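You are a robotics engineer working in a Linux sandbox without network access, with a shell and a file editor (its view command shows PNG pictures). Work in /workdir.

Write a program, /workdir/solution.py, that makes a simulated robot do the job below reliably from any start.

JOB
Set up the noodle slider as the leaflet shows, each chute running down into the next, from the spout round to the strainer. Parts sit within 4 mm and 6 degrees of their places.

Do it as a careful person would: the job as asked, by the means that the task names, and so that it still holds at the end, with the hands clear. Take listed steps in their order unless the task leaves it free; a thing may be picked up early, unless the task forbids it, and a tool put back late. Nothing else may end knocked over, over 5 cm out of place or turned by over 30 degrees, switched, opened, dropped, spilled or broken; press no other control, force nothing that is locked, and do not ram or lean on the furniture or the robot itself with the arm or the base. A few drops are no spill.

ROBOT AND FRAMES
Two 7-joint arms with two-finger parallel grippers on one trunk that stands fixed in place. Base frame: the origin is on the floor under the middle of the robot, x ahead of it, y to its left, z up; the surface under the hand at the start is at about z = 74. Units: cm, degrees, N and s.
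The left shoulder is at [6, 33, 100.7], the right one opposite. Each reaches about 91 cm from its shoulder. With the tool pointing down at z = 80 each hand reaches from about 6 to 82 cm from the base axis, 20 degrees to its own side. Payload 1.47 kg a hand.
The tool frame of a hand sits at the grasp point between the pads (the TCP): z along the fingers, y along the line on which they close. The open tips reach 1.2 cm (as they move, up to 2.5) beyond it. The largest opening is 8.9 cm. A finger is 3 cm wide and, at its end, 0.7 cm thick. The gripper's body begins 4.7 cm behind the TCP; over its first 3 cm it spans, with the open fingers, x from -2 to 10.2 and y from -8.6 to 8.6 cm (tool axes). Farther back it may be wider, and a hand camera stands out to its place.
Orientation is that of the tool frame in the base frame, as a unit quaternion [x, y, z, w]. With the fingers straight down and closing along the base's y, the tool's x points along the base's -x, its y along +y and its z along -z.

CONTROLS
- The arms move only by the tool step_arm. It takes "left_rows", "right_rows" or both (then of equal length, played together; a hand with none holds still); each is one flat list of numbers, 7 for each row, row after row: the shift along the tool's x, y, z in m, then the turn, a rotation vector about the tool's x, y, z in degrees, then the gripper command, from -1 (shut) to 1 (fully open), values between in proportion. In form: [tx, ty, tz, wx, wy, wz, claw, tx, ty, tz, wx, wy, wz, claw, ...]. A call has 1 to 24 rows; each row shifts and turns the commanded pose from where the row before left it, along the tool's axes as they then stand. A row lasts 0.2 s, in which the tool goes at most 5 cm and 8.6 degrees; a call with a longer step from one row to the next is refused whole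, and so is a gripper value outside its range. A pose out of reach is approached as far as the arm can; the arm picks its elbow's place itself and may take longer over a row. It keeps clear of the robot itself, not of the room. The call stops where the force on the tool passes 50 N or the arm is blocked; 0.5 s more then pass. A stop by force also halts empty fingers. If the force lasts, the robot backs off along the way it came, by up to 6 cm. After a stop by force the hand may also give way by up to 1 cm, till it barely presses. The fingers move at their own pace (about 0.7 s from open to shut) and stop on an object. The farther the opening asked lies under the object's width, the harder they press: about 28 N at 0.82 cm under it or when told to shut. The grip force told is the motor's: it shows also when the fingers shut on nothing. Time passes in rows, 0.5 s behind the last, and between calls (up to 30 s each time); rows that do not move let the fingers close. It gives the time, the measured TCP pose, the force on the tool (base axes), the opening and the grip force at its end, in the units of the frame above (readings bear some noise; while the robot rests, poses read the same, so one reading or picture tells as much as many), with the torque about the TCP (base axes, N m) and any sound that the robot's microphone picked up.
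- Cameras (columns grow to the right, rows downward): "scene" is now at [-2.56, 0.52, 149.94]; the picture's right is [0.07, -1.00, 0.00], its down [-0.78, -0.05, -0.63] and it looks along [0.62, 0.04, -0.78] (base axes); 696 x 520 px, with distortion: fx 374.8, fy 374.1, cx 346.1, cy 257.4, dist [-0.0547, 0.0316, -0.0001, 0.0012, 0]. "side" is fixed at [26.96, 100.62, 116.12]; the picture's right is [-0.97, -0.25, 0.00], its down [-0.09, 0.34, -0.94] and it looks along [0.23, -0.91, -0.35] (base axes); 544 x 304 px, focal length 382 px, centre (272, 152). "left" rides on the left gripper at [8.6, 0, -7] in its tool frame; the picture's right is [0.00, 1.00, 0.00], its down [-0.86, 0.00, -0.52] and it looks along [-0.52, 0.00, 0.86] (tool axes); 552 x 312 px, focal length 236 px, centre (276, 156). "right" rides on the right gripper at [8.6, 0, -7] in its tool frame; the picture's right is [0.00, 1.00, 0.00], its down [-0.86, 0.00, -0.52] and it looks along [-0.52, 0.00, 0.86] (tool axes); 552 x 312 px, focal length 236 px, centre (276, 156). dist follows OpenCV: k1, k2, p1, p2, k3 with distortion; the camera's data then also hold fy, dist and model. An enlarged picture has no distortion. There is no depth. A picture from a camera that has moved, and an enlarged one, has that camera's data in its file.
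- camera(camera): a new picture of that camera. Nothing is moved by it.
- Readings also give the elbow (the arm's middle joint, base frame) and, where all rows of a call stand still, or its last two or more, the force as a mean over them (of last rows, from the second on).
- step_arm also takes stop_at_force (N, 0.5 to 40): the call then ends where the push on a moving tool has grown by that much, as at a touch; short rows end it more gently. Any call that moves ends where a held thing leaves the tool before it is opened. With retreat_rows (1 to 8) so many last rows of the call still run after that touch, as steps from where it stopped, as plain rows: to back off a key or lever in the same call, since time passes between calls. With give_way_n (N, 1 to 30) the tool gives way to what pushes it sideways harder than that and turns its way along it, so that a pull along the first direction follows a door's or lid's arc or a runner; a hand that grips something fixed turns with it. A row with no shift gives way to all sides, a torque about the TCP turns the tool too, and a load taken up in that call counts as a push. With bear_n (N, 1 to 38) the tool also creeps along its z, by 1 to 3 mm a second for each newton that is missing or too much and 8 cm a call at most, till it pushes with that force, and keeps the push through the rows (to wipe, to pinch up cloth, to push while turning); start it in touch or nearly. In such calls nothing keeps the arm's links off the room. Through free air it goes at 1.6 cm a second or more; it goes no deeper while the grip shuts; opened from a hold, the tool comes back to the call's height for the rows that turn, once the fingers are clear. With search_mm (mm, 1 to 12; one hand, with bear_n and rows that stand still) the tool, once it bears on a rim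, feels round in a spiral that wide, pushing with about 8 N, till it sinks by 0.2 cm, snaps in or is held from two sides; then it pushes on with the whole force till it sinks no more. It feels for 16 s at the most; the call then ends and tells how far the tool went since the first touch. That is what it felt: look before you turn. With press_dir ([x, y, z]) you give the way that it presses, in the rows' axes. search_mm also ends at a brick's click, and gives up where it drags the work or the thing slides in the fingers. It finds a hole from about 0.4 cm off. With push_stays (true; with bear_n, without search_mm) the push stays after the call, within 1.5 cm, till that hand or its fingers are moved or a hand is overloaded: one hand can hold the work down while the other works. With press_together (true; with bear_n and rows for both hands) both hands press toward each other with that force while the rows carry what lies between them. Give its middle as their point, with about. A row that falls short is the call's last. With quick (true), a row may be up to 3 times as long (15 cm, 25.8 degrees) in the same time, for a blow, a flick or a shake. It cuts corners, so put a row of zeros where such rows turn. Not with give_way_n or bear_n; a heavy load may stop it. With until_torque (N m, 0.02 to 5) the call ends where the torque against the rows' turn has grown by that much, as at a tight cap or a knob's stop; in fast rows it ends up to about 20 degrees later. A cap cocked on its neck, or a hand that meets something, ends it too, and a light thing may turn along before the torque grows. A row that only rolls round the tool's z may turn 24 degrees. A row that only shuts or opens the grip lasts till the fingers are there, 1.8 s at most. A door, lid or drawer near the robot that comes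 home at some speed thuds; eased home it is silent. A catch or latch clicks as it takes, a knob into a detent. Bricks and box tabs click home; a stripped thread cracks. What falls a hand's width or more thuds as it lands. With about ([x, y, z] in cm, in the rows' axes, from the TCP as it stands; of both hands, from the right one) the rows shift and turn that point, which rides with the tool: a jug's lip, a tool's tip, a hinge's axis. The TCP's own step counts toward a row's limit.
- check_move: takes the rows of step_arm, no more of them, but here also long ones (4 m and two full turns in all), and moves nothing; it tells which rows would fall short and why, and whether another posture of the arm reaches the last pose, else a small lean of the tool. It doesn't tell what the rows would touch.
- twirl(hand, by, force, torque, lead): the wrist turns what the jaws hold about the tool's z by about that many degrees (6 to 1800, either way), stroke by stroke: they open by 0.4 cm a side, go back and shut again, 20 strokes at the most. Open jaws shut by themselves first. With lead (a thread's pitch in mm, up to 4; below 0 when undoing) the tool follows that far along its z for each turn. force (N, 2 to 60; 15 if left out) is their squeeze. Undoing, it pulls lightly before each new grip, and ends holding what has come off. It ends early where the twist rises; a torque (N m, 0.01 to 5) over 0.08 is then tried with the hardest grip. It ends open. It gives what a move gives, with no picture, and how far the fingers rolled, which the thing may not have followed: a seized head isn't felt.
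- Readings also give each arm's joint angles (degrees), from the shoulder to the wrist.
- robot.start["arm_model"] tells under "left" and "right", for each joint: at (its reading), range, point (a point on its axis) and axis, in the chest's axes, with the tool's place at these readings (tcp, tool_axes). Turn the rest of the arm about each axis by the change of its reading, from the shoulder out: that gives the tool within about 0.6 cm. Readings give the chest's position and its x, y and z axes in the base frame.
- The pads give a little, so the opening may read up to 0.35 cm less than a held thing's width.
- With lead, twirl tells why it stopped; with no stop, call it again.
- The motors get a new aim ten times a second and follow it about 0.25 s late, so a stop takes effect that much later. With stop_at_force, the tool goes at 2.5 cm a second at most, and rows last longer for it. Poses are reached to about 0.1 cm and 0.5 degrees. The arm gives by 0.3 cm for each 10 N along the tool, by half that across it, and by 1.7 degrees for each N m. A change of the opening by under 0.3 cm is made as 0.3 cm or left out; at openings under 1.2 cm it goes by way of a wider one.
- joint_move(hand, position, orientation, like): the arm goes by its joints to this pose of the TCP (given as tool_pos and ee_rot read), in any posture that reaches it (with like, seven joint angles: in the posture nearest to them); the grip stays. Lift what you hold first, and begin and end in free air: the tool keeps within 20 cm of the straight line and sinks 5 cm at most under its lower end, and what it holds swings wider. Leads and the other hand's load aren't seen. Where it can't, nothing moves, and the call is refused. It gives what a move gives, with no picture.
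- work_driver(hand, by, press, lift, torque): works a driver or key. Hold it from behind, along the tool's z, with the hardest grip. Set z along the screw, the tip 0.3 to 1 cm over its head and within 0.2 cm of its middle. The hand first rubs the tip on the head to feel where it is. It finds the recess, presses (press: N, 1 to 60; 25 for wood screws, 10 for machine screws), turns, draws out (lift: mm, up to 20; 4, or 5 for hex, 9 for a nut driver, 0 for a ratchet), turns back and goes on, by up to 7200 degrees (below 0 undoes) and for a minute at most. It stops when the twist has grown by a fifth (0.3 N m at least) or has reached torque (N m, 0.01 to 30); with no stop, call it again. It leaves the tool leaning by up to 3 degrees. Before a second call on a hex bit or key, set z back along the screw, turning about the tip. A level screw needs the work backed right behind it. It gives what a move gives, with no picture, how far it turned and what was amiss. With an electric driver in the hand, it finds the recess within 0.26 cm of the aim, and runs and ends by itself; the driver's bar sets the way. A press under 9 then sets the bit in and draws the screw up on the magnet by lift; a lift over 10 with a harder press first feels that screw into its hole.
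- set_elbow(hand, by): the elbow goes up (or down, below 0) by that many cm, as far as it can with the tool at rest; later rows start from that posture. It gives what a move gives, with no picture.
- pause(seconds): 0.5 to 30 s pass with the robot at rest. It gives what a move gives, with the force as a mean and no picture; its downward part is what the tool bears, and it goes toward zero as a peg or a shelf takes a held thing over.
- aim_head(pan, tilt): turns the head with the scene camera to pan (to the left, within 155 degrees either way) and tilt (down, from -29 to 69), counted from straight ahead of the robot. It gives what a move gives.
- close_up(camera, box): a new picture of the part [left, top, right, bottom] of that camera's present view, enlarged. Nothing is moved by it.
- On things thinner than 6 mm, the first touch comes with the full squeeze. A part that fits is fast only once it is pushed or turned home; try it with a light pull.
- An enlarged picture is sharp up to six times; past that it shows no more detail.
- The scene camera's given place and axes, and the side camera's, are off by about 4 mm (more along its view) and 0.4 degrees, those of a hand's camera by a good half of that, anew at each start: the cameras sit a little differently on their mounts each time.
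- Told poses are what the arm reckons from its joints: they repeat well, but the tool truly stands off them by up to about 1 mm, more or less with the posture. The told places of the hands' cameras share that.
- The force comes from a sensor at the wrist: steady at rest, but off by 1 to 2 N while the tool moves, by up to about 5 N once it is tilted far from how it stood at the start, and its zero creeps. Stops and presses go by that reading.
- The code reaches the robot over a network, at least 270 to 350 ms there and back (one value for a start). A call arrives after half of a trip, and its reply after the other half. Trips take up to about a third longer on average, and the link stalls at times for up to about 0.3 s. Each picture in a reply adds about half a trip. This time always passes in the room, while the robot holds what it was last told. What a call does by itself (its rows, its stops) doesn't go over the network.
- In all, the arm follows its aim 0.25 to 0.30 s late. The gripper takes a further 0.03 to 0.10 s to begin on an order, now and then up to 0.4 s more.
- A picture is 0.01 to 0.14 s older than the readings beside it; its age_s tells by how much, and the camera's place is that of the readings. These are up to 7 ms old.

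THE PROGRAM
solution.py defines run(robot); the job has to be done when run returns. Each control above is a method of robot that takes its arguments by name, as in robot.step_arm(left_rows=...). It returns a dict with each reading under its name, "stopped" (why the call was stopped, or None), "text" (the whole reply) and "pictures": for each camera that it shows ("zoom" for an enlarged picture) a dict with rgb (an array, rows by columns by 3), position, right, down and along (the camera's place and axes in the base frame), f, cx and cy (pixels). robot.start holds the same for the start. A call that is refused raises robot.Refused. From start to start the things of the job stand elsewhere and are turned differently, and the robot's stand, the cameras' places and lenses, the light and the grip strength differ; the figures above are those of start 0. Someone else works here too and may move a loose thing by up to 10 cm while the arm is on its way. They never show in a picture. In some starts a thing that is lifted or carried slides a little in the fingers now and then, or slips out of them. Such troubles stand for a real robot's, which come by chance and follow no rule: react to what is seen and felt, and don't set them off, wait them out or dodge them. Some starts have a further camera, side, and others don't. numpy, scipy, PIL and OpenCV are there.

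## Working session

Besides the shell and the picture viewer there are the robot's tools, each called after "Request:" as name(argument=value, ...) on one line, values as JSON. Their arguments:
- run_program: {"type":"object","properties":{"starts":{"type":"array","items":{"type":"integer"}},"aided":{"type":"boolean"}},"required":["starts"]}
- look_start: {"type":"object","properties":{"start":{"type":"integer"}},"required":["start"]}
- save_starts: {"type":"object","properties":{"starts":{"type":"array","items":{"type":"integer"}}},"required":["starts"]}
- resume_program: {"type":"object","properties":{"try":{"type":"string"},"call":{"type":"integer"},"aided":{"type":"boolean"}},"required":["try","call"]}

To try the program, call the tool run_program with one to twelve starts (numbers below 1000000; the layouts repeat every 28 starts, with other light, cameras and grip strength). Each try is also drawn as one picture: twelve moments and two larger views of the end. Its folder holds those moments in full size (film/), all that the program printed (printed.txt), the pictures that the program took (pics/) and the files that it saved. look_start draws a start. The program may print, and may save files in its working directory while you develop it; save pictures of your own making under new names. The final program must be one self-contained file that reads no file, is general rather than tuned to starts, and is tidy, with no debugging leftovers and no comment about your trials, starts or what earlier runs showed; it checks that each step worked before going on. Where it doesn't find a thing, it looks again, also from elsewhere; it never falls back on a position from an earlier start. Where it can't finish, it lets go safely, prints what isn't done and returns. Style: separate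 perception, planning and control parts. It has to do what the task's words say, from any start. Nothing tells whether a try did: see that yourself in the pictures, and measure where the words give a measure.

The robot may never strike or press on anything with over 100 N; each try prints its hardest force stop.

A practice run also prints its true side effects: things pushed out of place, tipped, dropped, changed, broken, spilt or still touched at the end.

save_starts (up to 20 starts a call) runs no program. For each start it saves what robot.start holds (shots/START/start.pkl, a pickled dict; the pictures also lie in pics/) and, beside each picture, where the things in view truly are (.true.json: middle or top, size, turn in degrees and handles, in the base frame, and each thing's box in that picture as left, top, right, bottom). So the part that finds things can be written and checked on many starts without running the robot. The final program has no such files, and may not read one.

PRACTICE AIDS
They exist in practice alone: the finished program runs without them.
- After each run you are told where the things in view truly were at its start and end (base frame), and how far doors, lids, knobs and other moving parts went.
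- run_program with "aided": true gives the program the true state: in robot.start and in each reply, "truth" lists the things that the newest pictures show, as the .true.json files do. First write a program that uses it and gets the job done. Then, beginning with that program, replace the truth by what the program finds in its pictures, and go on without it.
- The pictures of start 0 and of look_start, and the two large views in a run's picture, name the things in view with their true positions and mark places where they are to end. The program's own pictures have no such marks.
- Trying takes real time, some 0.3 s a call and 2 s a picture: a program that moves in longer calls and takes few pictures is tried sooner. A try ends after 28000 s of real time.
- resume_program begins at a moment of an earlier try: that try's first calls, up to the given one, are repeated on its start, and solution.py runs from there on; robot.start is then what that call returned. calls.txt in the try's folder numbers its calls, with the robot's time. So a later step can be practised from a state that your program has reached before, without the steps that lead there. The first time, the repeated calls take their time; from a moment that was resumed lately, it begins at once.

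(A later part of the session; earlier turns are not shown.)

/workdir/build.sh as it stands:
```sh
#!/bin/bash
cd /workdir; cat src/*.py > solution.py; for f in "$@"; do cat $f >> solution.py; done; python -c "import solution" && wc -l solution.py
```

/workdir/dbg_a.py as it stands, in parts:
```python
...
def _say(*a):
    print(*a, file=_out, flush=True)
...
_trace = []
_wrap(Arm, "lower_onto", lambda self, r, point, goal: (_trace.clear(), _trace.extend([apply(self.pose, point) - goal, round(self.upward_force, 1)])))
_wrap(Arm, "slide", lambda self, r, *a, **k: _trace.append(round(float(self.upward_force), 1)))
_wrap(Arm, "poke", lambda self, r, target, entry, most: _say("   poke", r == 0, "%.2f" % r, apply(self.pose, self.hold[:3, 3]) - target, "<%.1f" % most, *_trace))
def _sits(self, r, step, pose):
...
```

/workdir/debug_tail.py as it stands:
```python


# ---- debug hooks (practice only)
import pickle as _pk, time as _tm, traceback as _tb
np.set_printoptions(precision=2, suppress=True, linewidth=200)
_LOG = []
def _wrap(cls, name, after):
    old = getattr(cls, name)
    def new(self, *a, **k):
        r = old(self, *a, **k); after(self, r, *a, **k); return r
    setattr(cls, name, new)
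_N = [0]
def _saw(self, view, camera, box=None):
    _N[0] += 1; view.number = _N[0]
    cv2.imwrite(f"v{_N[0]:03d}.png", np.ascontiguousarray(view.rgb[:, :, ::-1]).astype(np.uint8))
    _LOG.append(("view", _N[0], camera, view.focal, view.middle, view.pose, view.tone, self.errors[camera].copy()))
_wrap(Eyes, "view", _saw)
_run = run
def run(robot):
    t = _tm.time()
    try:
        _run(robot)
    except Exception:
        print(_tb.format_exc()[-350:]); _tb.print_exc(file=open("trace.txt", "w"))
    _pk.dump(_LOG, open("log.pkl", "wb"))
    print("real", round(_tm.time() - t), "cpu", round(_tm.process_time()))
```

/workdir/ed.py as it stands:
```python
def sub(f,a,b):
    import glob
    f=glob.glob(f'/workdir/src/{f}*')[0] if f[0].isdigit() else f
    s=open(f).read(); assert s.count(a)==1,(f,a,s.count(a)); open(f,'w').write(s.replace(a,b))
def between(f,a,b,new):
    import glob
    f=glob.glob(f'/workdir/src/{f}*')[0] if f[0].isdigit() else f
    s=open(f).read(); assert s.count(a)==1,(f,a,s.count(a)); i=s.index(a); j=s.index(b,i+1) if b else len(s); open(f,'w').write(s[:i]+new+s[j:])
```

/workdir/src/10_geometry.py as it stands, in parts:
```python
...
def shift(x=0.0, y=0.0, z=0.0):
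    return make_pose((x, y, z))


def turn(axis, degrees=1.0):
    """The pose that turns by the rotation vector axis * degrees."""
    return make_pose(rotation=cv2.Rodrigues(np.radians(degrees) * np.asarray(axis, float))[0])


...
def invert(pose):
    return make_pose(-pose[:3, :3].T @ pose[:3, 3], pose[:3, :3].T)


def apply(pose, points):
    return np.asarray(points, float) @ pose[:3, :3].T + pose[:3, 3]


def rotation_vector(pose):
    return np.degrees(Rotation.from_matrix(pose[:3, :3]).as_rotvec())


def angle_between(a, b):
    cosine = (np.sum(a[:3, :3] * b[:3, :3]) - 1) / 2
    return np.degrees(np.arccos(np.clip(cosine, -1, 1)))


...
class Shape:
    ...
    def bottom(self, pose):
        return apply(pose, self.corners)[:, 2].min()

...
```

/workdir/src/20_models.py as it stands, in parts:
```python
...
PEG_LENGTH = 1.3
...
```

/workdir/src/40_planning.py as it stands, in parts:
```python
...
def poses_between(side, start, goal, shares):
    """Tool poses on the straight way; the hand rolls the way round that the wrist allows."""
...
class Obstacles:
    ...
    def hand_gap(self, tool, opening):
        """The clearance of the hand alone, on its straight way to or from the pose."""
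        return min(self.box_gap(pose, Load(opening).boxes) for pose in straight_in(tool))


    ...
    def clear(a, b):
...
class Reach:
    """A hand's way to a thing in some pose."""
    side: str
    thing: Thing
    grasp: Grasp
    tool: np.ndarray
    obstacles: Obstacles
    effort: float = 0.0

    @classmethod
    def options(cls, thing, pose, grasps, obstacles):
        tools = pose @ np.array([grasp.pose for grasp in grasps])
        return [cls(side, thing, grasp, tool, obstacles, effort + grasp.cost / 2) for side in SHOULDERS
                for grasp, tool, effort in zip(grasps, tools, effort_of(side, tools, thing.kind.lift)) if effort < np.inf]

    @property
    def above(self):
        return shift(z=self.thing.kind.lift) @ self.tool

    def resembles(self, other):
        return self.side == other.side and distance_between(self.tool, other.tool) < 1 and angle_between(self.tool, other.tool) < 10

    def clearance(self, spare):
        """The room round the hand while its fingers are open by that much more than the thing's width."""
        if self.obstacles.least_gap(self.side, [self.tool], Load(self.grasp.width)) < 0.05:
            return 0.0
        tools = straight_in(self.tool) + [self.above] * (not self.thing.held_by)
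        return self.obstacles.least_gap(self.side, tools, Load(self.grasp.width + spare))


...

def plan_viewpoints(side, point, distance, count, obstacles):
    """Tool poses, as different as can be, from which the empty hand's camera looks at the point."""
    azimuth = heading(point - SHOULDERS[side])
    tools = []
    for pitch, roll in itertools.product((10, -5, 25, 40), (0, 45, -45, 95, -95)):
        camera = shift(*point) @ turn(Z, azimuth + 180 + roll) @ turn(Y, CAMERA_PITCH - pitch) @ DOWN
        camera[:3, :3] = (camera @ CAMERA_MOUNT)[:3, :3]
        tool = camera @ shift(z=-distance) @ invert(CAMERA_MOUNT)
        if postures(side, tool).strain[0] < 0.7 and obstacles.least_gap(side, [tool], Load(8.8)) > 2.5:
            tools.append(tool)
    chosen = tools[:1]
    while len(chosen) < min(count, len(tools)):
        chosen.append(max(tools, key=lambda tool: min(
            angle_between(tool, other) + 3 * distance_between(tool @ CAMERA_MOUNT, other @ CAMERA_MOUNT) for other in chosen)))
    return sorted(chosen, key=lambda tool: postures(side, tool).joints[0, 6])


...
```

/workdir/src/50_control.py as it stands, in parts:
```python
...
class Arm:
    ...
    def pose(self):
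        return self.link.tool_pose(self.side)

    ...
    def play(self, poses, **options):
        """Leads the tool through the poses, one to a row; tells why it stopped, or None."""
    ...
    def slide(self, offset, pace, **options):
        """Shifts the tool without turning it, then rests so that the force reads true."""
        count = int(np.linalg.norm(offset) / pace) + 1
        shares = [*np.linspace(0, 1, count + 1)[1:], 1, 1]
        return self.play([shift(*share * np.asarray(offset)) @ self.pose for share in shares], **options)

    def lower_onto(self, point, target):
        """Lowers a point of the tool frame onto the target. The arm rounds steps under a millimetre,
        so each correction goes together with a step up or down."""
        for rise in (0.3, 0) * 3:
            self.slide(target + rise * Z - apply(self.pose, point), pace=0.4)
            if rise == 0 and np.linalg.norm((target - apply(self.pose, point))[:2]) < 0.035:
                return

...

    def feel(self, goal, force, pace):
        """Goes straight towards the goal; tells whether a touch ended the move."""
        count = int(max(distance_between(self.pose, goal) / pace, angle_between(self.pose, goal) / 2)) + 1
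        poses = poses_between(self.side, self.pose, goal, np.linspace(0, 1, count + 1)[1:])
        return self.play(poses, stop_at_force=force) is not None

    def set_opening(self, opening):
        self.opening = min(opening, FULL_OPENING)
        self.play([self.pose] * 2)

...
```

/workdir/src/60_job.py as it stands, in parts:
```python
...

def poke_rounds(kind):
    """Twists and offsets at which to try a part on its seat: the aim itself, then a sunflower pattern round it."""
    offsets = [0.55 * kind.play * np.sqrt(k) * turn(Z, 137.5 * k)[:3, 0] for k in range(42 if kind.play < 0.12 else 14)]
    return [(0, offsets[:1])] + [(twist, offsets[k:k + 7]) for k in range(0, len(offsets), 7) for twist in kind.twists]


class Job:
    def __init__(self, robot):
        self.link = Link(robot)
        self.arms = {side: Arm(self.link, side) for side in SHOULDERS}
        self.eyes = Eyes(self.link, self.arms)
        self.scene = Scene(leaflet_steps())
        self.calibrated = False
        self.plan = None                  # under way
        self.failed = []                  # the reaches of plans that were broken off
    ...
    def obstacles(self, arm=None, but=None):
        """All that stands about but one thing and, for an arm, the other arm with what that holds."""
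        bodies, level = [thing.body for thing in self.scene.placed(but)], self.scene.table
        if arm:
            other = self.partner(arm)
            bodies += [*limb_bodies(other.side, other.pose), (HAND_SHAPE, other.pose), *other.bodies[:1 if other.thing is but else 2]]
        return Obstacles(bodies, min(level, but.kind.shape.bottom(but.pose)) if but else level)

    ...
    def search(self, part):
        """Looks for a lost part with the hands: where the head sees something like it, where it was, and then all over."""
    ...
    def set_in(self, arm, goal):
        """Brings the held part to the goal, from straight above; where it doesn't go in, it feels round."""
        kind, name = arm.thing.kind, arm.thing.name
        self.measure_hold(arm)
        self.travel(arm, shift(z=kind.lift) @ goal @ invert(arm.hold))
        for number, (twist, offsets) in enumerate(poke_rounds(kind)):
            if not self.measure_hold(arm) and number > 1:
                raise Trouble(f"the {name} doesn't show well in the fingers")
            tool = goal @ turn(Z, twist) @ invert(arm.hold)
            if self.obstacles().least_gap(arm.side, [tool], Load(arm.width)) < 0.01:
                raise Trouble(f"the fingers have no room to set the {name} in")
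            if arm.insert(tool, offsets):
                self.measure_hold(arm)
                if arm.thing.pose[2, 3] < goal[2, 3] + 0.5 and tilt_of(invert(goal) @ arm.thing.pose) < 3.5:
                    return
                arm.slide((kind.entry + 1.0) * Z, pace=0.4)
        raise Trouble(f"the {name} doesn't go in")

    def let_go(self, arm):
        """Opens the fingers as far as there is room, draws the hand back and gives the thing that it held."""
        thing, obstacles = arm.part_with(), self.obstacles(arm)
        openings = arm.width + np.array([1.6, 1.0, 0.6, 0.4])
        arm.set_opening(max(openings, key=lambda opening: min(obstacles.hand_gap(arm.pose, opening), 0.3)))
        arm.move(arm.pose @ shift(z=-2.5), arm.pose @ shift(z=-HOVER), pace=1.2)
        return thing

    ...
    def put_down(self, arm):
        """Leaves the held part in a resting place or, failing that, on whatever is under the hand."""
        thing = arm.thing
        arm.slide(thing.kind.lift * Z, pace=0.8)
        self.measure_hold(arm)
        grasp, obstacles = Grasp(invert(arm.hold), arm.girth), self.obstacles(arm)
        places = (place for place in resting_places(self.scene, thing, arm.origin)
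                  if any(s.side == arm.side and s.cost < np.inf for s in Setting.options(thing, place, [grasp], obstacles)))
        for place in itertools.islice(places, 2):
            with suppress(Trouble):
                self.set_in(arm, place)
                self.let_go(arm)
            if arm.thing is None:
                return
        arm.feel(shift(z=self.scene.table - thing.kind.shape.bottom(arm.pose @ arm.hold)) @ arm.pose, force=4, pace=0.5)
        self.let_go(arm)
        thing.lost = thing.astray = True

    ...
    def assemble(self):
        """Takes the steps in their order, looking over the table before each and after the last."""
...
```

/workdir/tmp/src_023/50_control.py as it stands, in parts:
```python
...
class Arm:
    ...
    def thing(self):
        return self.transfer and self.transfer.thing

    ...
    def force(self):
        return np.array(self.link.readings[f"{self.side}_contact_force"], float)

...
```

Request:
resume_program(try="029_start3", call=149, aided=true)

```text
start 3: the program ran to its end; ended at 581 s after 109 calls; force stops 0; side effects: sm pump is still touched; picture: runs/030_start3/film.png
truly, at the start (base frame, cm): shortest pillar middle [27.1, 18.4, 76.8], turned -3.0 degrees; noodle chute middle [28.2, -12.1, 76.4], turned 108.0 degrees; short pillar middle [57.5, 34.3, 79.7], turned -102.0 degrees; noodle chute middle [38.1, -31.2, 76.4], turned -99.0 degrees; tall pillar middle [54.0, 18.4, 82.0], turned -102.0 degrees; noodle chute middle [54.1, -30.6, 76.4], turned 69.0 degrees; tallest pillar middle [56.4, 29.0, 84.2], turned -102.0 degrees; noodle chute middle [60.4, -2.7, 76.4], turned -88.0 degrees; water pump middle [44.2, 30.9, 76.0], turned 113.0 degrees; noodle strainer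 middle [26.5, 10.8, 75.6], turned -152.0 degrees; dipping cup middle [34.4, 32.0, 76.8], turned 171.0 degrees; riser pipe middle [58.7, 39.5, 85.0], turned -102.0 degrees; water spout middle [39.2, 45.0, 76.1], turned -25.0 degrees; slider base middle [45.3, -5.0, 76.6], turned -90.0 degrees; slider leaflet middle [78.8, -0.5, 87.3], turned -91.0 degrees; pillar holder middle [56.4, 29.0, 75.0], turned -102.0 degrees
truly, at the end (base frame, cm): shortest pillar middle [27.1, 18.4, 76.8], turned -3.0 degrees; noodle chute middle [28.2, -12.1, 76.4], turned 108.0 degrees; short pillar middle [57.5, 34.3, 79.7], turned -102.0 degrees; noodle chute middle [38.1, -31.2, 76.4], turned -99.0 degrees; tall pillar middle [54.0, 18.4, 82.0], turned -102.0 degrees; noodle chute middle [54.1, -30.6, 76.4], turned 69.0 degrees; tallest pillar middle [56.4, 29.0, 84.2], turned -102.0 degrees; noodle chute middle [60.4, -2.7, 76.4], turned -88.0 degrees; water pump middle [38.8, 5.7, 79.3], turned 91.0 degrees; noodle strainer middle [38.0, -1.3, 77.6], turned -153.0 degrees; dipping cup middle [50.1, 6.0, 78.8], turned 168.0 degrees; riser pipe middle [58.7, 39.5, 85.0], turned -102.0 degrees; water spout middle [39.2, 45.0, 76.1], turned -25.0 degrees; slider base middle [44.3, -4.4, 76.6], turned -91.0 degrees; pillar holder middle [56.4, 29.0, 75.0], turned -102.0 degrees; slider leaflet middle [78.8, -0.5, 87.3], turned -91.0 degrees
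[]
(0, 0, 0) 3 dt 5.4 real 15 foot [ 0.07  0.07 -0.04] F [-0.2, -1.2, -0.3] stopped stopped in row 4 (left hand): it sank and bears again, or is held from two sides; the commanded pose is now the measured one
    ["left joints allow a turn about the tool's z of: [220.0, -140.0]", 'the left tool went since the first touch: [-0.01, 0.23, -0.79]', 'stopped in row 4 (left hand): it sank and bears again, or is held from two sides; the commanded pose is now the measured one']
   base [([45.1, -5.0, 76.6], -90.0)]
   hold moved [-0.    0.01  0.  ] 0.15
(0.15, 0, 0) 3 dt 17.5 real 51 foot [-0.1  -0.38  0.75] F [-3.0, -5.0, 6.7] stopped None
    ["left joints allow a turn about the tool's z of: [220.0, -140.0]", 'the left tool went since the first touch: [-0.44, -0.21, 0.0]']
   base [([44.8, -5.2, 76.6], -89.0)]
   hold moved [ 0.01  0.   -0.01] 0.22
(-0.12, 0.12, 0) 3 dt 17.5 real 51 foot [-0.04  0.02  0.71] F [0.9, 1.5, 6.5] stopped None
    ["left joints allow a turn about the tool's z of: [220.0, -130.0]", 'the left tool went since the first touch: [-0.06, -0.09, -0.07]']
   base [([44.5, -4.9, 76.6], -90.0)]
   hold moved [ 0.01 -0.01 -0.01] 0.33
(0, -0.2, 0) 4 dt 13.4 real 37 foot [-0.43  0.52  0.66] F [-0.4, -3.0, 8.3] stopped None
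    ["left joints allow a turn about the tool's z of: [220.0, -130.0]", 'the left tool went since the first touch: [-0.6, 0.85, -0.13]']
   base [([44.3, -4.4, 76.6], -91.0)]
   hold moved [ 0.02  0.02 -0.02] 0.29
(0.15, 0.15, 0) 4 dt 17.5 real 49 foot [0.35 0.12 0.77] F [-2.9, -1.6, 6.8] stopped None
    ["left joints allow a turn about the tool's z of: [220.0, -130.0]", 'the left tool went since the first touch: [0.11, 0.07, -0.01]']
   base [([44.3, -4.4, 76.6], -91.0)]
   hold moved [-0.03 -0.    0.01] 0.32
(0.05, -0.1, 0) 2 dt 17.5 real 50 foot [ 0.1  -0.08  0.73] F [-2.5, -0.4, 7.5] stopped None
    ["left joints allow a turn about the tool's z of: [220.0, -130.0]", 'the left tool went since the first touch: [0.06, 0.13, -0.02]']
   base [([44.3, -4.4, 76.6], -91.0)]
   hold moved [ 0.03  0.01 -0.01] 0.18
```

```bash
cd /workdir && cat > tmp/x_moment.py <<'E'

import time
np.set_printoptions(precision=2, suppress=True, linewidth=200)
class Done(Exception): pass
_J = [None]
def wrench(arm):
    r = arm.link.readings
    return np.array(r[arm.side + "_contact_force"]), np.array(r[arm.side + "_moment"])
def insert(self, tool, offsets):
    job = _J[0]
    entry, target = self.thing.kind.entry, (tool @ self.hold)[:3, 3]
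    foot = self.hold[:3, 3]
    self.feel(shift(z=entry + 0.9) @ tool, force=5, pace=0.5)
    for off in [(x, y, 0) for x in (-0.2, -0.1, 0, 0.1, 0.2) for y in (-0.2, -0.1, 0, 0.1, 0.2)]:
        self.lower_onto(foot, target + off + (entry + 0.45) * Z)
        f0, m0 = wrench(self); at = apply(self.pose, foot) - target
        sunk, out = 0, []
        while sunk < 1.1:
            step = 0.25 if sunk else 0.45
            self.slide(-step * Z, pace=0.15); sunk += step
            f, m = wrench(self); f, m = f - f0, (m - m0) * 100
            rz = target[2] + entry - self.pose[2, 3]
            if f[2] > 1.5:
                p = self.pose[:2, 3] + np.array([rz * f[0] - m[1], m[0] + rz * f[1]]) / f[2] - apply(self.pose, foot)[:2]
                out.append("F %s M %s at %s" % (f, m, p))
            if f[2] > 3: break
        print(at[:2], "now", apply(self.pose, foot) - target, *out[-1:])
        self.slide((sunk + 0.3) * Z, pace=0.4)
    raise Done
Arm.insert = insert
def run(robot):
    job = _J[0] = Job(robot)
    try: job.assemble()
    except Done: pass
E
./build.sh tmp/x_moment.py
```

```text
2187 solution.py
```

Request:
resume_program(try="029_start3", call=149)

```text
start 3: the program ran to its end; ended at 745 s after 251 calls; force stops 0; side effects: sm pump is still touched; picture: runs/031_start3/film.png
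truly, at the start (base frame, cm): shortest pillar middle [27.1, 18.4, 76.8], turned -3.0 degrees; noodle chute middle [28.2, -12.1, 76.4], turned 108.0 degrees; short pillar middle [57.5, 34.3, 79.7], turned -102.0 degrees; noodle chute middle [38.1, -31.2, 76.4], turned -99.0 degrees; tall pillar middle [54.0, 18.4, 82.0], turned -102.0 degrees; noodle chute middle [54.1, -30.6, 76.4], turned 69.0 degrees; tallest pillar middle [56.4, 29.0, 84.2], turned -102.0 degrees; noodle chute middle [60.4, -2.7, 76.4], turned -88.0 degrees; water pump middle [44.2, 30.9, 76.0], turned 113.0 degrees; noodle strainer middle [26.5, 10.8, 75.6], turned -152.0 degrees; dipping cup middle [34.4, 32.0, 76.8], turned 171.0 degrees; riser pipe middle [58.7, 39.5, 85.0], turned -102.0 degrees; water spout middle [39.2, 45.0, 76.1], turned -25.0 degrees; slider base middle [45.3, -5.0, 76.6], turned -90.0 degrees; slider leaflet middle [78.8, -0.5, 87.3], turned -91.0 degrees; pillar holder middle [56.4, 29.0, 75.0], turned -102.0 degrees
truly, at the end (base frame, cm): shortest pillar middle [27.1, 18.4, 76.8], turned -3.0 degrees; noodle chute middle [28.2, -12.1, 76.4], turned 108.0 degrees; short pillar middle [57.5, 34.3, 79.7], turned -102.0 degrees; noodle chute middle [38.1, -31.2, 76.4], turned -99.0 degrees; tall pillar middle [54.0, 18.4, 82.0], turned -102.0 degrees; noodle chute middle [54.1, -30.6, 76.4], turned 69.0 degrees; tallest pillar middle [56.4, 29.0, 84.2], turned -102.0 degrees; noodle chute middle [60.4, -2.7, 76.4], turned -88.0 degrees; water pump middle [39.0, 5.8, 79.6], turned 90.0 degrees; noodle strainer middle [38.8, -1.9, 77.6], turned -153.0 degrees; dipping cup middle [50.8, 5.7, 78.8], turned 169.0 degrees; riser pipe middle [58.7, 39.5, 85.0],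 turned -102.0 degrees; water spout middle [39.2, 45.0, 76.1], turned -25.0 degrees; slider base middle [45.2, -5.0, 76.6], turned -90.0 degrees; pillar holder middle [56.4, 29.0, 75.0], turned -102.0 degrees; slider leaflet middle [78.8, -0.5, 87.3], turned -91.0 degrees
[-0.2  -0.21] now [-0.14 -0.29  0.71] F [-0.5  0.4  3.4] M [-6. -6.  0.] at [ 2.42 -2.31]
[-0.19 -0.13] now [-0.1  -0.2   0.73] F [-0.5  0.9  4.1] M [-6. -1.  0.] at [ 0.78 -2.52]
[-0.21  0.  ] now [-0.09 -0.1   0.72] F [-0.5  0.9  4.2] M [-9. -3.  0.] at [ 1.24 -3.17]
[-0.21  0.14] now [-0.13  0.05  0.69] F [-0.5  0.2  6.3] M [ 7. 19.  1.] at [-2.67  0.98]
[-0.16  0.22] now [-0.09  0.15  0.7 ] F [-0.6  0.3  5.6] M [ 2. 11. -2.] at [-1.49  0.1 ]
[-0.09 -0.21] now [-0.06 -0.26  0.72] F [0.1 0.8 4.5] M [ 1. -7.  3.] at [ 1.37 -0.63]
[-0.14 -0.05] now [-0.06 -0.11  0.7 ] F [-0.9  0.9  4.4] M [-7. -8.  0.] at [ 2.75 -2.56]
[-0.09  0.02] now [-0.09 -0.01  0.66] F [-0.8  1.1  3.8] M [-7.  5. -2.] at [-0.32 -3.23]
[-0.07  0.14] now [-0.01  0.09  0.71] F [-0.4 -0.1  3.7] M [10. -8.  2.] at [2.64 2.83]
[-0.12  0.2 ] now [-0.06  0.2   0.71] F [-0.9  0.2  3.2] M [ 7. -9.  1.] at [4.14 1.87]
[ 0.   -0.22] now [ 0.03 -0.32  0.71] F [-1.6  2.  10.5] M [-12.  11.  -1.] at [-0.36 -2.04]
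[ 0.01 -0.08] now [ 0.06 -0.15  0.71] F [-0.3  0.9  4.6] M [-10.  -4.   2.] at [ 1.13 -3.12]
[ 0.   -0.01] now [0.01 0.01 0.05]
[-0.04  0.09] now [0.01 0.07 0.69] F [-0.9  0.7  3.7] M [ 9. -2.  3.] at [1.67 1.5 ]
[-0.03  0.17] now [0.03 0.16 0.71] F [-1.7  0.8  4.7] M [14. -5.  4.] at [2.78 2.13]
[ 0.12 -0.17] now [ 0.19 -0.25  0.7 ] F [-0.5  0.2  4.7] M [11. -7.  2.] at [1.95 2.15]
[ 0.16 -0.14] now [ 0.23 -0.09  0.7 ] F [-0.2  0.1  3.4] M [-11.  -8.   0.] at [ 2.58 -3.37]
[0.14 0.01] now [ 0.21 -0.04  0.72] F [-0.3  0.2  3.5] M [-7. -6.  0.] at [ 2.09 -2.27]
[0.1  0.04] now [0.18 0.01 0.73] F [-0.9  0.5  4.6] M [-2. -7.  0.] at [ 2.43 -0.96]
[0.11 0.19] now [0.23 0.12 0.71] F [-0.5  0.9  4.7] M [-5. -3.  1.] at [ 1.11 -1.99]
[ 0.22 -0.21] now [ 0.27 -0.24  0.71] F [-0.5  0.   4.4] M [-8. -5.  1.] at [ 1.64 -1.81]
[ 0.2  -0.08] now [ 0.3  -0.16  0.69] F [-0.5  0.9  5. ] M [-8. -5.  2.] at [ 1.43 -2.47]
[ 0.15 -0.03] now [ 0.26 -0.04  0.69] F [-0.5 -0.6  3.7] M [ -1. -10.  -1.] at [3.31 0.53]
[0.2  0.09] now [0.24 0.05 0.7 ] F [-0.5  0.5  3.5] M [-6. -5.  1.] at [ 2.08 -2.41]
[0.2  0.23] now [0.27 0.15 0.71] F [-0.5  1.5  5.5] M [ -7. -12.   2.] at [ 2.58 -2.61]
```

```bash
cd /workdir && cat > tmp/x_land.py <<'E'

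import time
np.set_printoptions(precision=2, suppress=True, linewidth=200)
class Done(Exception): pass
_J = [None]
def insert(self, tool, offsets):
    entry, target = self.thing.kind.entry, (tool @ self.hold)[:3, 3]
    foot = self.hold[:3, 3]
    self.feel(shift(z=entry + 2.9) @ tool, force=5, pace=0.5)
    def show(tag): print(tag, apply(self.pose, foot) - target, rotation_vector(self.pose @ invert(tool)), self.link.readings[self.side + "_joint angles"])
    show("start")
    for rep in range(3):
        for k in range(5):
            self.slide(-0.25 * Z, pace=0.15); show(" down")
        self.slide(1.25 * Z, pace=0.4); show("up")
    for rep in range(8):
        for h in (3.0, 2.6):
            goal = shift(z=entry + h) @ tool
            self.play([*poses_between(self.side, self.pose, goal, [0.5, 1]), goal, goal]); show("pose %.1f" % h)
    raise Done
Arm.insert = insert
def run(robot):
    job = _J[0] = Job(robot)
    try: job.assemble()
    except Done: pass
E
./build.sh tmp/x_land.py
```

```text
2178 solution.py
```

Request:
resume_program(try="029_start3", call=149)

```text
start 3: the program ran to its end; ended at 498 s after 99 calls; force stops 0; side effects: sm pump is still touched; picture: runs/032_start3/film.png
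truly, at the start (base frame, cm): shortest pillar middle [27.1, 18.4, 76.8], turned -3.0 degrees; noodle chute middle [28.2, -12.1, 76.4], turned 108.0 degrees; short pillar middle [57.5, 34.3, 79.7], turned -102.0 degrees; noodle chute middle [38.1, -31.2, 76.4], turned -99.0 degrees; tall pillar middle [54.0, 18.4, 82.0], turned -102.0 degrees; noodle chute middle [54.1, -30.6, 76.4], turned 69.0 degrees; tallest pillar middle [56.4, 29.0, 84.2], turned -102.0 degrees; noodle chute middle [60.4, -2.7, 76.4], turned -88.0 degrees; water pump middle [44.2, 30.9, 76.0], turned 113.0 degrees; noodle strainer middle [26.5, 10.8, 75.6], turned -152.0 degrees; dipping cup middle [34.4, 32.0, 76.8], turned 171.0 degrees; riser pipe middle [58.7, 39.5, 85.0], turned -102.0 degrees; water spout middle [39.2, 45.0, 76.1], turned -25.0 degrees; slider base middle [45.3, -5.0, 76.6], turned -90.0 degrees; slider leaflet middle [78.8, -0.5, 87.3], turned -91.0 degrees; pillar holder middle [56.4, 29.0, 75.0], turned -102.0 degrees
truly, at the end (base frame, cm): shortest pillar middle [27.1, 18.4, 76.8], turned -3.0 degrees; noodle chute middle [28.2, -12.1, 76.4], turned 108.0 degrees; short pillar middle [57.5, 34.3, 79.7], turned -102.0 degrees; noodle chute middle [38.1, -31.2, 76.4], turned -99.0 degrees; tall pillar middle [54.0, 18.4, 82.0], turned -102.0 degrees; noodle chute middle [54.1, -30.6, 76.4], turned 69.0 degrees; tallest pillar middle [56.4, 29.0, 84.2], turned -102.0 degrees; noodle chute middle [60.4, -2.7, 76.4], turned -88.0 degrees; water pump middle [38.7, 5.5, 81.3], turned 90.0 degrees; noodle strainer middle [38.8, -1.9, 77.6], turned -153.0 degrees; dipping cup middle [50.8, 5.6, 78.8], turned 169.0 degrees; riser pipe middle [58.7, 39.5, 85.0],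 turned -102.0 degrees; water spout middle [39.2, 45.0, 76.1], turned -25.0 degrees; slider base middle [45.2, -5.0, 76.6], turned -90.0 degrees; pillar holder middle [56.4, 29.0, 75.0], turned -102.0 degrees; slider leaflet middle [78.8, -0.5, 87.3], turned -91.0 degrees
 [-0.07  0.24 -0.54] [44.6, 2.9, -4.8, 135.2, 0.9, 42.5, 38.9]
 down [0.   0.03 3.43] [-0.07  0.24 -0.54] [44.6, 3.2, -4.8, 135.3, 0.9, 42.1, 38.9]
 down [0.03 0.   3.15] [-0.07  0.24 -0.54] [44.6, 3.6, -4.8, 135.4, 0.9, 41.6, 38.8]
 down [-0.05 -0.02  2.9 ] [-0.07  0.24 -0.54] [44.6, 3.8, -4.7, 135.6, 1.0, 41.2, 38.9]
 down [-0.04  0.01  2.62] [-0.07  0.24 -0.43] [44.6, 4.1, -4.7, 135.7, 1.0, 40.8, 38.8]
 down [-0.05  0.01  2.49] [-0.07  0.24 -0.54] [44.6, 4.3, -4.7, 135.8, 1.1, 40.5, 38.8]
up [-0.02 -0.02  3.67] [-0.07  0.24 -0.54] [44.5, 2.9, -4.6, 135.2, 0.8, 42.5, 38.9]
 down [-0.01 -0.01  3.45] [-0.07  0.24 -0.54] [44.4, 3.2, -4.6, 135.3, 0.9, 42.2, 38.9]
 down [-0.01  0.    3.17] [-0.07  0.24 -0.54] [44.4, 3.5, -4.6, 135.4, 0.9, 41.7, 38.9]
 down [0.02 0.   2.98] [-0.07  0.24 -0.54] [44.4, 3.8, -4.6, 135.5, 1.0, 41.3, 38.8]
 down [0.01 0.01 2.75] [-0.07  0.24 -0.54] [44.4, 4.1, -4.6, 135.6, 1.0, 40.9, 38.8]
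 down [-0.08 -0.02  2.48] [-0.07  0.24 -0.54] [44.4, 4.3, -4.5, 135.8, 1.0, 40.5, 38.9]
up [-0.03  0.02  3.7 ] [-0.07  0.24 -0.54] [44.3, 2.8, -4.5, 135.2, 0.8, 42.6, 38.9]
pose 3.0 [0.03 0.04 3.77] [ 0.05 -0.22  0.26] [44.4, 2.5, -4.5, 135.5, 0.3, 42.3, 40.2]
pose 2.6 [-0.03 -0.06  3.34] [0.05 0.01 0.03] [44.4, 3.3, -4.4, 135.4, 0.6, 41.8, 39.8]
pose 3.0 [-0.01  0.03  3.81] [0.05 0.01 0.03] [44.3, 2.6, -4.4, 135.3, 0.5, 42.6, 39.7]
pose 2.6 [0.   0.03 3.33] [0.05 0.01 0.03] [44.2, 3.2, -4.4, 135.5, 0.6, 41.8, 39.6]
pose 3.0 [ 0.02 -0.04  3.73] [0.05 0.01 0.03] [44.2, 2.8, -4.3, 135.2, 0.6, 42.5, 39.7]
pose 2.6 [ 0.02 -0.03  3.4 ] [0.05 0.01 0.03] [44.2, 3.2, -4.3, 135.4, 0.6, 41.9, 39.7]
pose 3.0 [0.   0.07 3.71] [0.05 0.01 0.03] [44.1, 2.7, -4.3, 135.4, 0.6, 42.4, 39.7]
pose 2.6 [-0.01 -0.01  3.36] [0.05 0.01 0.03] [44.2, 3.2, -4.2, 135.5, 0.6, 41.8, 39.7]
pose 3.0 [-0.03  0.    3.79] [0.05 0.01 0.03] [44.1, 2.7, -4.2, 135.3, 0.5, 42.5, 39.8]
pose 2.6 [-0.01 -0.06  3.33] [-0.53  0.01  0.03] [44.0, 3.1, -4.2, 135.8, 1.2, 41.3, 39.2]
pose 3.0 [0.01 0.02 3.75] [0.05 0.01 0.03] [44.1, 2.7, -4.2, 135.3, 0.6, 42.5, 39.7]
pose 2.6 [0.01 0.01 3.38] [0.05 0.01 0.03] [44.0, 3.2, -4.1, 135.4, 0.6, 41.9, 39.7]
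pose 3.0 [0.   0.01 3.74] [0.05 0.01 0.03] [44.0, 2.7, -4.1, 135.3, 0.5, 42.5, 39.7]
pose 2.6 [-0.03  0.02  3.31] [ 0.04  0.01 -0.43] [44.0, 3.2, -4.1, 135.5, 0.6, 41.9, 39.2]
pose 3.0 [-0.02 -0.01  3.84] [0.05 0.01 0.14] [43.9, 2.6, -4.0, 135.2, 0.5, 42.7, 39.8]
pose 2.6 [-0.05  0.01  3.27] [0.04 0.12 0.03] [43.9, 3.3, -4.0, 135.5, 0.6, 41.8, 39.7]
```

```bash
cd /workdir && cat > tmp/simpoke.py <<'E'
import numpy as np
rng=np.random.default_rng(0)
class S:
    def __init__(s,play,k,g,top):
        s.play,s.k,s.g,s.top=play,k,g,top
        s.o=play*np.mgrid[-4:4.1:.25,-4:4.1:.25].reshape(2,-1).T
        s.c=(1+np.sum((s.o/play)**2,1))**-2.0
        s.H=s.hits(s.o[:,None])
    def hits(s,a): return s.top*np.exp(-np.sum((a-s.o)**2,-1)/(s.k*s.play)**2)
    def reset(s): s.c=(1+np.sum((s.o/s.play)**2,1))**-2.0
    def aim(s): return s.o[np.argmax(s.H@s.c)]
    def miss(s,a,t): s.c=s.c*(1-s.hits(a))*(1+s.g*np.tanh((a-s.o)@t/s.play))
def trial(search,w,round_):
    h=rng.normal(size=2)*(0.045 if rng.random()<.85 else .13); a=rng.uniform(0,7); low=np.array([np.cos(a),np.sin(a)])
    if search: search.reset()
    for n in range(43):
        k=max(n-1,0)
        aim=search.aim() if search else .55*.08*np.sqrt(k)*np.array([np.cos(2.4*k),np.sin(2.4*k)])
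        d=aim+rng.normal(size=2)*.04-h
        if (np.linalg.norm(d) if round_ else np.abs(d).max())<w: return n+1
        ang=np.linspace(0,2*np.pi,48,endpoint=False); P=np.c_[np.cos(ang),np.sin(ang)]
        if round_: P=2.2*P[P@d>w]
        else: P=2.2*P/np.abs(P).max(1,keepdims=True); P=P[(np.abs(P+d)>2.2+w).any(1)]
        c=(P[np.argmax(P@low)] if len(P) else np.zeros(2))+rng.normal(size=2)*.7
        if search: search.miss(aim,c/max(np.linalg.norm(c),2.2))
    return 50
for w,r in((.045,0),(.03,0),(.06,1)):
  for name,s in [('sun',None)]+[((k,g,top),S(.08,k,g,top)) for k in (.9,) for g in (0,.6,.9) for top in (.3,.6)]:
    n=np.array([trial(s,w,r) for _ in range(400)]); print(w,r,name,'mean %.1f'%n.mean(),'p90',np.percentile(n,90),'fail %.3f'%(n==50).mean())
E
python tmp/simpoke.py
```

```text
0.045 0 sun mean 10.9 p90 50.0 fail 0.130
0.045 0 (0.9, 0, 0.3) mean 9.0 p90 28.100000000000023 fail 0.062
0.045 0 (0.9, 0, 0.6) mean 8.7 p90 26.200000000000045 fail 0.058
0.045 0 (0.9, 0.6, 0.3) mean 8.9 p90 40.200000000000045 fail 0.098
0.045 0 (0.9, 0.6, 0.6) mean 10.3 p90 50.0 fail 0.133
0.045 0 (0.9, 0.9, 0.3) mean 9.1 p90 50.0 fail 0.113
0.045 0 (0.9, 0.9, 0.6) mean 11.5 p90 50.0 fail 0.155
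0.03 0 sun mean 22.6 p90 50.0 fail 0.395
0.03 0 (0.9, 0, 0.3) mean 15.4 p90 50.0 fail 0.155
0.03 0 (0.9, 0, 0.6) mean 19.2 p90 50.0 fail 0.268
0.03 0 (0.9, 0.6, 0.3) mean 20.5 p90 50.0 fail 0.340
0.03 0 (0.9, 0.6, 0.6) mean 24.4 p90 50.0 fail 0.438
0.03 0 (0.9, 0.9, 0.3) mean 21.4 p90 50.0 fail 0.357
0.03 0 (0.9, 0.9, 0.6) mean 26.4 p90 50.0 fail 0.482
0.06 1 sun mean 7.0 p90 15.100000000000023 fail 0.060
0.06 1 (0.9, 0, 0.3) mean 7.0 p90 20.100000000000023 fail 0.050
0.06 1 (0.9, 0, 0.6) mean 6.6 p90 16.0 fail 0.030
0.06 1 (0.9, 0.6, 0.3) mean 3.4 p90 7.0 fail 0.000
0.06 1 (0.9, 0.6, 0.6) mean 3.5 p90 7.0 fail 0.000
0.06 1 (0.9, 0.9, 0.3) mean 3.4 p90 7.0 fail 0.003
0.06 1 (0.9, 0.9, 0.6) mean 3.4 p90 8.0 fail 0.003
```

```bash
cd /workdir && python - <<'E'
s=open('tmp/simpoke.py').read()
i=s.index('class S:'); j=s.index('def trial')
s=s[:i]+'''class S:
    def __init__(s,play,k,g,top,r):
        s.play,s.k,s.g,s.top=play,k,g,top
        s.o=play*np.mgrid[-4:4.1:.25,-4:4.1:.25].reshape(2,-1).T
        a=np.arange(24 if r else 4)*np.pi/(12 if r else 2); s.n=np.c_[np.cos(a),np.sin(a)]
        s.H=np.array([1-s.over(a,s.n) for a in s.o])
    def over(s,a,n): return .5+.5*np.tanh((((a-s.o)@n.T).max(1)/s.play-s.top)*s.k)
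    def reset(s): s.c=(1+np.sum((s.o/s.play)**2,1))**-2.0
    def aim(s): return s.o[np.argmax(s.H@s.c)]
    def miss(s,a,t):
        n=s.n[s.n@t>.4]
        s.c=s.c*(s.g*s.over(a,s.n)+(1-s.g)*s.over(a,n if len(n) else s.n))
'''+s[j:]
s=s.replace("S(.08,k,g,top)) for k in (.9,) for g in (0,.6,.9) for top in (.3,.6)","S(.08,k,g,top,r)) for k in (1.5,2.5) for g in (1,.15) for top in (0,.3)")
open('tmp/simpoke.py','w').write(s)
E
python tmp/simpoke.py
```

```text
0.045 0 sun mean 10.9 p90 50.0 fail 0.130
0.045 0 (1.5, 1, 0) mean 7.9 p90 22.0 fail 0.048
0.045 0 (1.5, 1, 0.3) mean 9.0 p90 25.100000000000023 fail 0.052
0.045 0 (1.5, 0.15, 0) mean 6.4 p90 14.0 fail 0.025
0.045 0 (1.5, 0.15, 0.3) mean 6.0 p90 13.0 fail 0.005
0.045 0 (2.5, 1, 0) mean 9.1 p90 29.300000000000068 fail 0.085
0.045 0 (2.5, 1, 0.3) mean 9.3 p90 29.200000000000045 fail 0.080
0.045 0 (2.5, 0.15, 0) mean 6.3 p90 15.0 fail 0.022
0.045 0 (2.5, 0.15, 0.3) mean 5.4 p90 14.0 fail 0.000
0.03 0 sun mean 23.0 p90 50.0 fail 0.407
0.03 0 (1.5, 1, 0) mean 12.9 p90 43.70000000000016 fail 0.100
0.03 0 (1.5, 1, 0.3) mean 17.1 p90 50.0 fail 0.207
0.03 0 (1.5, 0.15, 0) mean 15.3 p90 50.0 fail 0.160
0.03 0 (1.5, 0.15, 0.3) mean 16.7 p90 50.0 fail 0.172
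0.03 0 (2.5, 1, 0) mean 14.7 p90 50.0 fail 0.120
0.03 0 (2.5, 1, 0.3) mean 16.5 p90 50.0 fail 0.170
0.03 0 (2.5, 0.15, 0) mean 13.1 p90 50.0 fail 0.113
0.03 0 (2.5, 0.15, 0.3) mean 16.0 p90 50.0 fail 0.142
0.06 1 sun mean 7.7 p90 22.200000000000045 fail 0.075
0.06 1 (1.5, 1, 0) mean 8.1 p90 23.100000000000023 fail 0.058
0.06 1 (1.5, 1, 0.3) mean 5.7 p90 15.0 fail 0.020
0.06 1 (1.5, 0.15, 0) mean 4.3 p90 9.0 fail 0.007
0.06 1 (1.5, 0.15, 0.3) mean 3.5 p90 8.0 fail 0.000
0.06 1 (2.5, 1, 0) mean 6.5 p90 16.0 fail 0.052
0.06 1 (2.5, 1, 0.3) mean 7.4 p90 18.0 fail 0.055
0.06 1 (2.5, 0.15, 0) mean 4.2 p90 9.0 fail 0.007
0.06 1 (2.5, 0.15, 0.3) mean 3.6 p90 8.0 fail 0.000
```

```bash
cd /workdir && python - <<'E'
from ed import *
between('50','    def lower_onto(','    def feel(','''    def lower_into(self, tool):
        """Lowers the tool into this pose, exactly as far as the held part's foot goes. The arm rounds steps under a
        millimetre or half a degree, so each shift goes together with a step up or down, and the least turns are left out."""
        foot = self.hold[:3, 3]
        for rise in (0.3, 0) * 3:
            turned = tool if angle_between(self.pose, tool) > 0.3 else self.pose
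            goal = shift(*apply(tool, foot) + rise * Z - apply(turned, foot)) @ turned
            self.play([*poses_between(self.side, self.pose, goal, [0.5]), goal, goal, goal])
            miss = apply(tool, foot) - apply(self.pose, foot)
            if rise == 0 and np.linalg.norm(miss[:2]) < 0.5 * self.thing.kind.play and angle_between(self.pose, tool) < 0.3:
                return

    def poke(self, tool, most_unloaded):
        """Lowers the tool towards this pose in short steps, minding the force. It pushes the held part home if that goes
        in, and else comes back up. Gives the height at which it was borne, 0 for home, and how far off its axis."""
        entry, foot = self.thing.kind.entry, self.hold[:3, 3]
        self.lower_into(shift(z=entry + 0.45) @ tool)
        idle, unloaded, sunk = self.wrench, min(self.upward_force, most_unloaded), 0
        while sunk < entry + 1.4:
            step = 0.25 if sunk else 0.45
            self.slide(-step * Z, pace=0.15)
            sunk += step
            height, push = apply(self.pose, foot)[2] - apply(tool, foot)[2], self.upward_force - unloaded
            if push > (3 if height > 0.62 * entry else 10):
                break
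        (force, moment), lever = self.wrench - idle, self.pose[:3, :3] @ foot
        touch = (lever[2] * force + np.cross(Z, 100 * moment)) / max(force[2], 2) - lever
        home = push > 3 and height < min(0.35, 0.7 * entry)
        self.slide((max(0.04 * push, 0.12) if home else sunk + 0.3) * Z, pace=0.4)
        return 0 if home else height + 0.02 * push, touch[:2]

    def insert(self, tool, search, tries):
        """Tries the held part round where this tool pose puts it, as long as it comes down on the seat's rim;
        tells whether it went home."""
        entry = self.thing.kind.entry
        if self.feel(shift(z=entry + 0.9) @ tool, force=5, pace=0.5):
            self.slide(1.0 * Z, pace=0.5)
            return False
        self.slide(0 * Z, pace=1)
        most_unloaded = self.upward_force + 1.5
        for _ in range(tries):
            aim = search.aim()
            height, touch = self.poke(shift(*aim) @ tool, most_unloaded)
            if height == 0 or abs(height - entry) > 0.5:
                break
            search.note_miss(aim, touch)
        return height == 0

''')
sub('50','''    @property
    def upward_force(self):
        return self.link.readings[f"{self.side}_contact_force"][2]
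''','''    @property
    def wrench(self):
        return np.array([self.link.readings[f"{self.side}_{name}"] for name in ("contact_force", "moment")])

    @property
    def upward_force(self):
        return self.wrench[0, 2]
''')
sub('40','''def plan_viewpoints(''','''class SeatSearch:
    """Where a seat may lie off its measured place, as far as tries that came down on its rim have told."""

    def __init__(self, kind, seat):
        sides = max(kind.turns, 4)
        self.kind, self.walls = kind, np.array([(seat @ turn(Z, 360 * k / sides))[:2, 0] for k in range(sides)])
        self.offsets = kind.play * np.mgrid[-4:4.1:0.25, -4:4.1:0.25].reshape(2, -1).T
        self.chances = (1 + np.sum((self.offsets / kind.play) ** 2, axis=1)) ** -2

    def catching(self, aim, walls):
        """For each offset of the seat, the chance that a try at the aim comes down on one of these walls."""
        return 0.5 + 0.5 * np.tanh(2.5 * ((aim - self.offsets) @ walls.T).max(1) / self.kind.play - 0.75)

    def aim(self):
        likely = self.offsets[np.argsort(-self.chances)[:100]]
        return min(likely, key=lambda aim: self.catching(aim, self.walls) @ self.chances)

    def note_miss(self, aim, touch):
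        """touch is how far off its axis the part was borne; on a peg that is too little to tell the side."""
        touched = self.walls[self.walls @ touch > 0.9]
        if self.kind.entry == PEG_LENGTH or not len(touched):
            touched = self.walls
        self.chances = self.chances * (0.15 * self.catching(aim, self.walls) + 0.85 * self.catching(aim, touched))


def plan_viewpoints(''')
between('60','def poke_rounds(','class Job:','')
sub('60','''        for number, (twist, offsets) in enumerate(poke_rounds(kind)):
''','''        searches = {twist: SeatSearch(kind, goal) for twist in kind.twists}
        for number, twist in enumerate((0, *(6 * kind.twists)[:6])):
''')
sub('60','arm.insert(tool, offsets)','arm.insert(tool, searches[twist], 6 if number else 1)')
sub('60','openings = arm.width + np.array([1.6, 1.0, 0.6, 0.4])\n        arm.set_opening(max(openings, key=lambda opening: min(obstacles.hand_gap(arm.pose, opening), 0.3)))',
 'gaps = {spare: min(obstacles.hand_gap(arm.pose, arm.width + spare), 0.3) for spare in (1.6, 1.0, 0.6, 0.4)}\n        arm.set_opening(arm.width + (max(gaps, key=gaps.get) if any(gaps.values()) else min(gaps)))')
sub('60','shift(z=self.scene.table - thing.kind.shape.bottom(arm.pose @ arm.hold))','shift(z=self.scene.table - 2 - thing.kind.shape.bottom(arm.pose @ arm.hold))')
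sub('dbg_a.py','''_wrap(Arm, "lower_onto", lambda self, r, point, goal: (_trace.clear(), _trace.extend([apply(self.pose, point) - goal, round(self.upward_force, 1)])))''',
'''_wrap(Arm, "lower_into", lambda self, r, tool: (_trace.clear(), _trace.extend([(self.pose @ self.hold - tool @ self.hold)[:3, 3], "a%.1f" % angle_between(self.pose, tool), round(self.upward_force, 1)])))
_aim = [0]
_wrap(SeatSearch, "aim", lambda self, r: _aim.__setitem__(0, r))''')
sub('dbg_a.py','''lambda self, r, target, entry, most: _say("   poke", r == 0, "%.2f" % r, apply(self.pose, self.hold[:3, 3]) - target,''','''lambda self, r, tool, most: _say("   poke", r[0] == 0, "%.2f" % r[0], "aim", _aim[0], "touch", r[1],''')
E
./build.sh debug_tail.py dbg_a.py; grep -n -B12 -A12 "fell short" runs/029_start10/detail.txt | cut -c1-230 | head -150
```

```text
2306 solution.py
162-   opening 5.76 -> 5.81 F [0.2, -0.7, 0.0] call 519
163-   left at J [ 88  25 -35  99  -8  46  63] model J7 74 elbow off 6
164-   measure v [168, 169] q 0.97 f 0.89 s 0.63 c 0.97 d[ 0.03 -0.02  0.06] r[-0.  -0.2  0.6]
165-   SITS True [ 0.02 -0.02  0.06] [-0.  -0.2  0.6]
166-   survey v 170 lost [] changed []
167-== chute on the tall pillar call 529 t 984.9
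168-   NOTE call 532 left hand out of reach, approached as far as the arm can: row 1
169-   elbow by 10.5 J [ 174  -26 -126   99  -14   58  -39] model J7 -55 elbow off 8
170-   NOTE call 535 left hand out of reach, approached as far as the arm can: row 1
171-   elbow by 5.7 J [ 175  -49 -115   75  -37   72  -35] model J7 -59 elbow off 12
172-   seat v [174, 175] q 0.68 f 0.65 s 0.30 c -1.00 d[0.03 0.01 0.07] r[-0.1 -0.1  0.1]
173-   NOTE call 537 left hand out of reach, approached as far as the arm can: row 6 (row 6: joint 1 at its end (1 is at the shoulder); short by 3.1 cm and 1.0 degrees)
174:   !! call 537 the left arm stopped: it fell short
175-   opening 7.63 -> 7.66 F [0.6, -0.2, 0.2] call 538
176-   NOTE call 539 left hand out of reach, approached as far as the arm can: row 1
177-   elbow by 12.9 J [175 -66 -93  77 -62  81 -19] model J7 -53 elbow off 19
178-   NOTE call 540 left hand out of reach, approached as far as the arm can: row 1 (row 1: joint 1 at its end (1 is at the shoulder); short by 0.7 cm and 0.0 degrees)
179:   !! call 540 the left arm stopped: it fell short
180-   NOTE call 541 left hand out of reach, approached as far as the arm can: row 1
181-   elbow by 11.6 J [175 -64 -93  77 -60  81 -19] model J7 -53 elbow off 19
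182-   survey v 176 lost [] changed []
183-== chute on the tall pillar call 548 t 1020.6
184-   elbow by 16.6 J [ 174  -17 -132  109    9   44  -56] model J7 -68 elbow off 6
185-   NOTE call 554 left hand out of reach, approached as far as the arm can: row 1
186-   elbow by 3.9 J [ 172  -38 -127   88  -12   53  -49] model J7 -70 elbow off 10
187-   seat v [180, 181] q 0.65 f 0.65 s 0.28 c -1.00 d[-0.01 -0.   -0.04] r[-0.1 -0.  -0.2]
188-   NOTE call 556 left hand out of reach, approached as far as the arm can: row 9 (row 9: joint 1 at its end (1 is at the shoulder); short by 2.2 cm and 0.0 degrees)
189:   !! call 556 the left arm stopped: it fell short
190-   opening 7.57 -> 7.56 F [0.3, -0.6, 0.2] call 557
191-   NOTE call 558 left hand out of reach, approached as far as the arm can: row 1
192-   elbow by 15.8 J [175 -71 -92  91 -68  64  -7] model J7 -57 elbow off 24
193-   NOTE call 559 left hand out of reach, approached as far as the arm can: row 2 (row 2: joint 1 at its end (1 is at the shoulder); short by 2.9 cm and 0.0 degrees)
194:   !! call 559 the left arm stopped: it fell short
195-   NOTE call 560 left hand out of reach, approached as far as the arm can: row 1
196-   elbow by 14.3 J [175 -68 -93  91 -65  63  -8] model J7 -56 elbow off 24
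197-   NOTE call 561 left hand out of reach, approached as far as the arm can: row 2 (row 2: joint 1 at its end (1 is at the shoulder); short by 1.5 cm and 0.0 degrees)
198:   !! call 561 the left arm stopped: it fell short
199-   opening 8.56 -> 8.55 F [0.4, -0.5, 0.0] call 562
200-   NOTE call 563 left hand out of reach, approached as far as the arm can: row 1
201-   elbow by 13.4 J [175 -65 -93  90 -62  64  -9] model J7 -55 elbow off 23
202-   survey v 182 lost [] changed []
203-== chute on the tall pillar call 570 t 1062.9
204-   seat v [186, 187] q 0.78 f 0.74 s 0.33 c -1.00 d[0.08 0.11 0.03] r[-0.  -0.  -0.4]
205-   measure v [188, 189] q 0.98 f 0.95 s 0.60 c 0.98 d[ 0.06 -0.03 -0.04] r[-0.   0.  -0.1]
206-   plan right cost 1.4 gap 1.80 w 4.20 slant 0 set by right J [ 24 -37 -32 165 -25  50 -72] model J7 -90 elbow off 9
207-   measure v [190, 191] q 0.98 f 0.95 s 0.57 c 0.98 d[ 0.03  0.02 -0.01] r[-0.   0.   0.1]
208-   opening 0.00 -> 4.16 F [-1.0, 0.1, 0.4] call 582
209-   set in at [52.97 -7.37 88.03] call 583
210-   hold v [192, 193] q 0.89 f 0.85 s 0.48 c 0.89 d[-0.   -0.06 -0.1 ] r[ 0.  -0.4  0.1]
```

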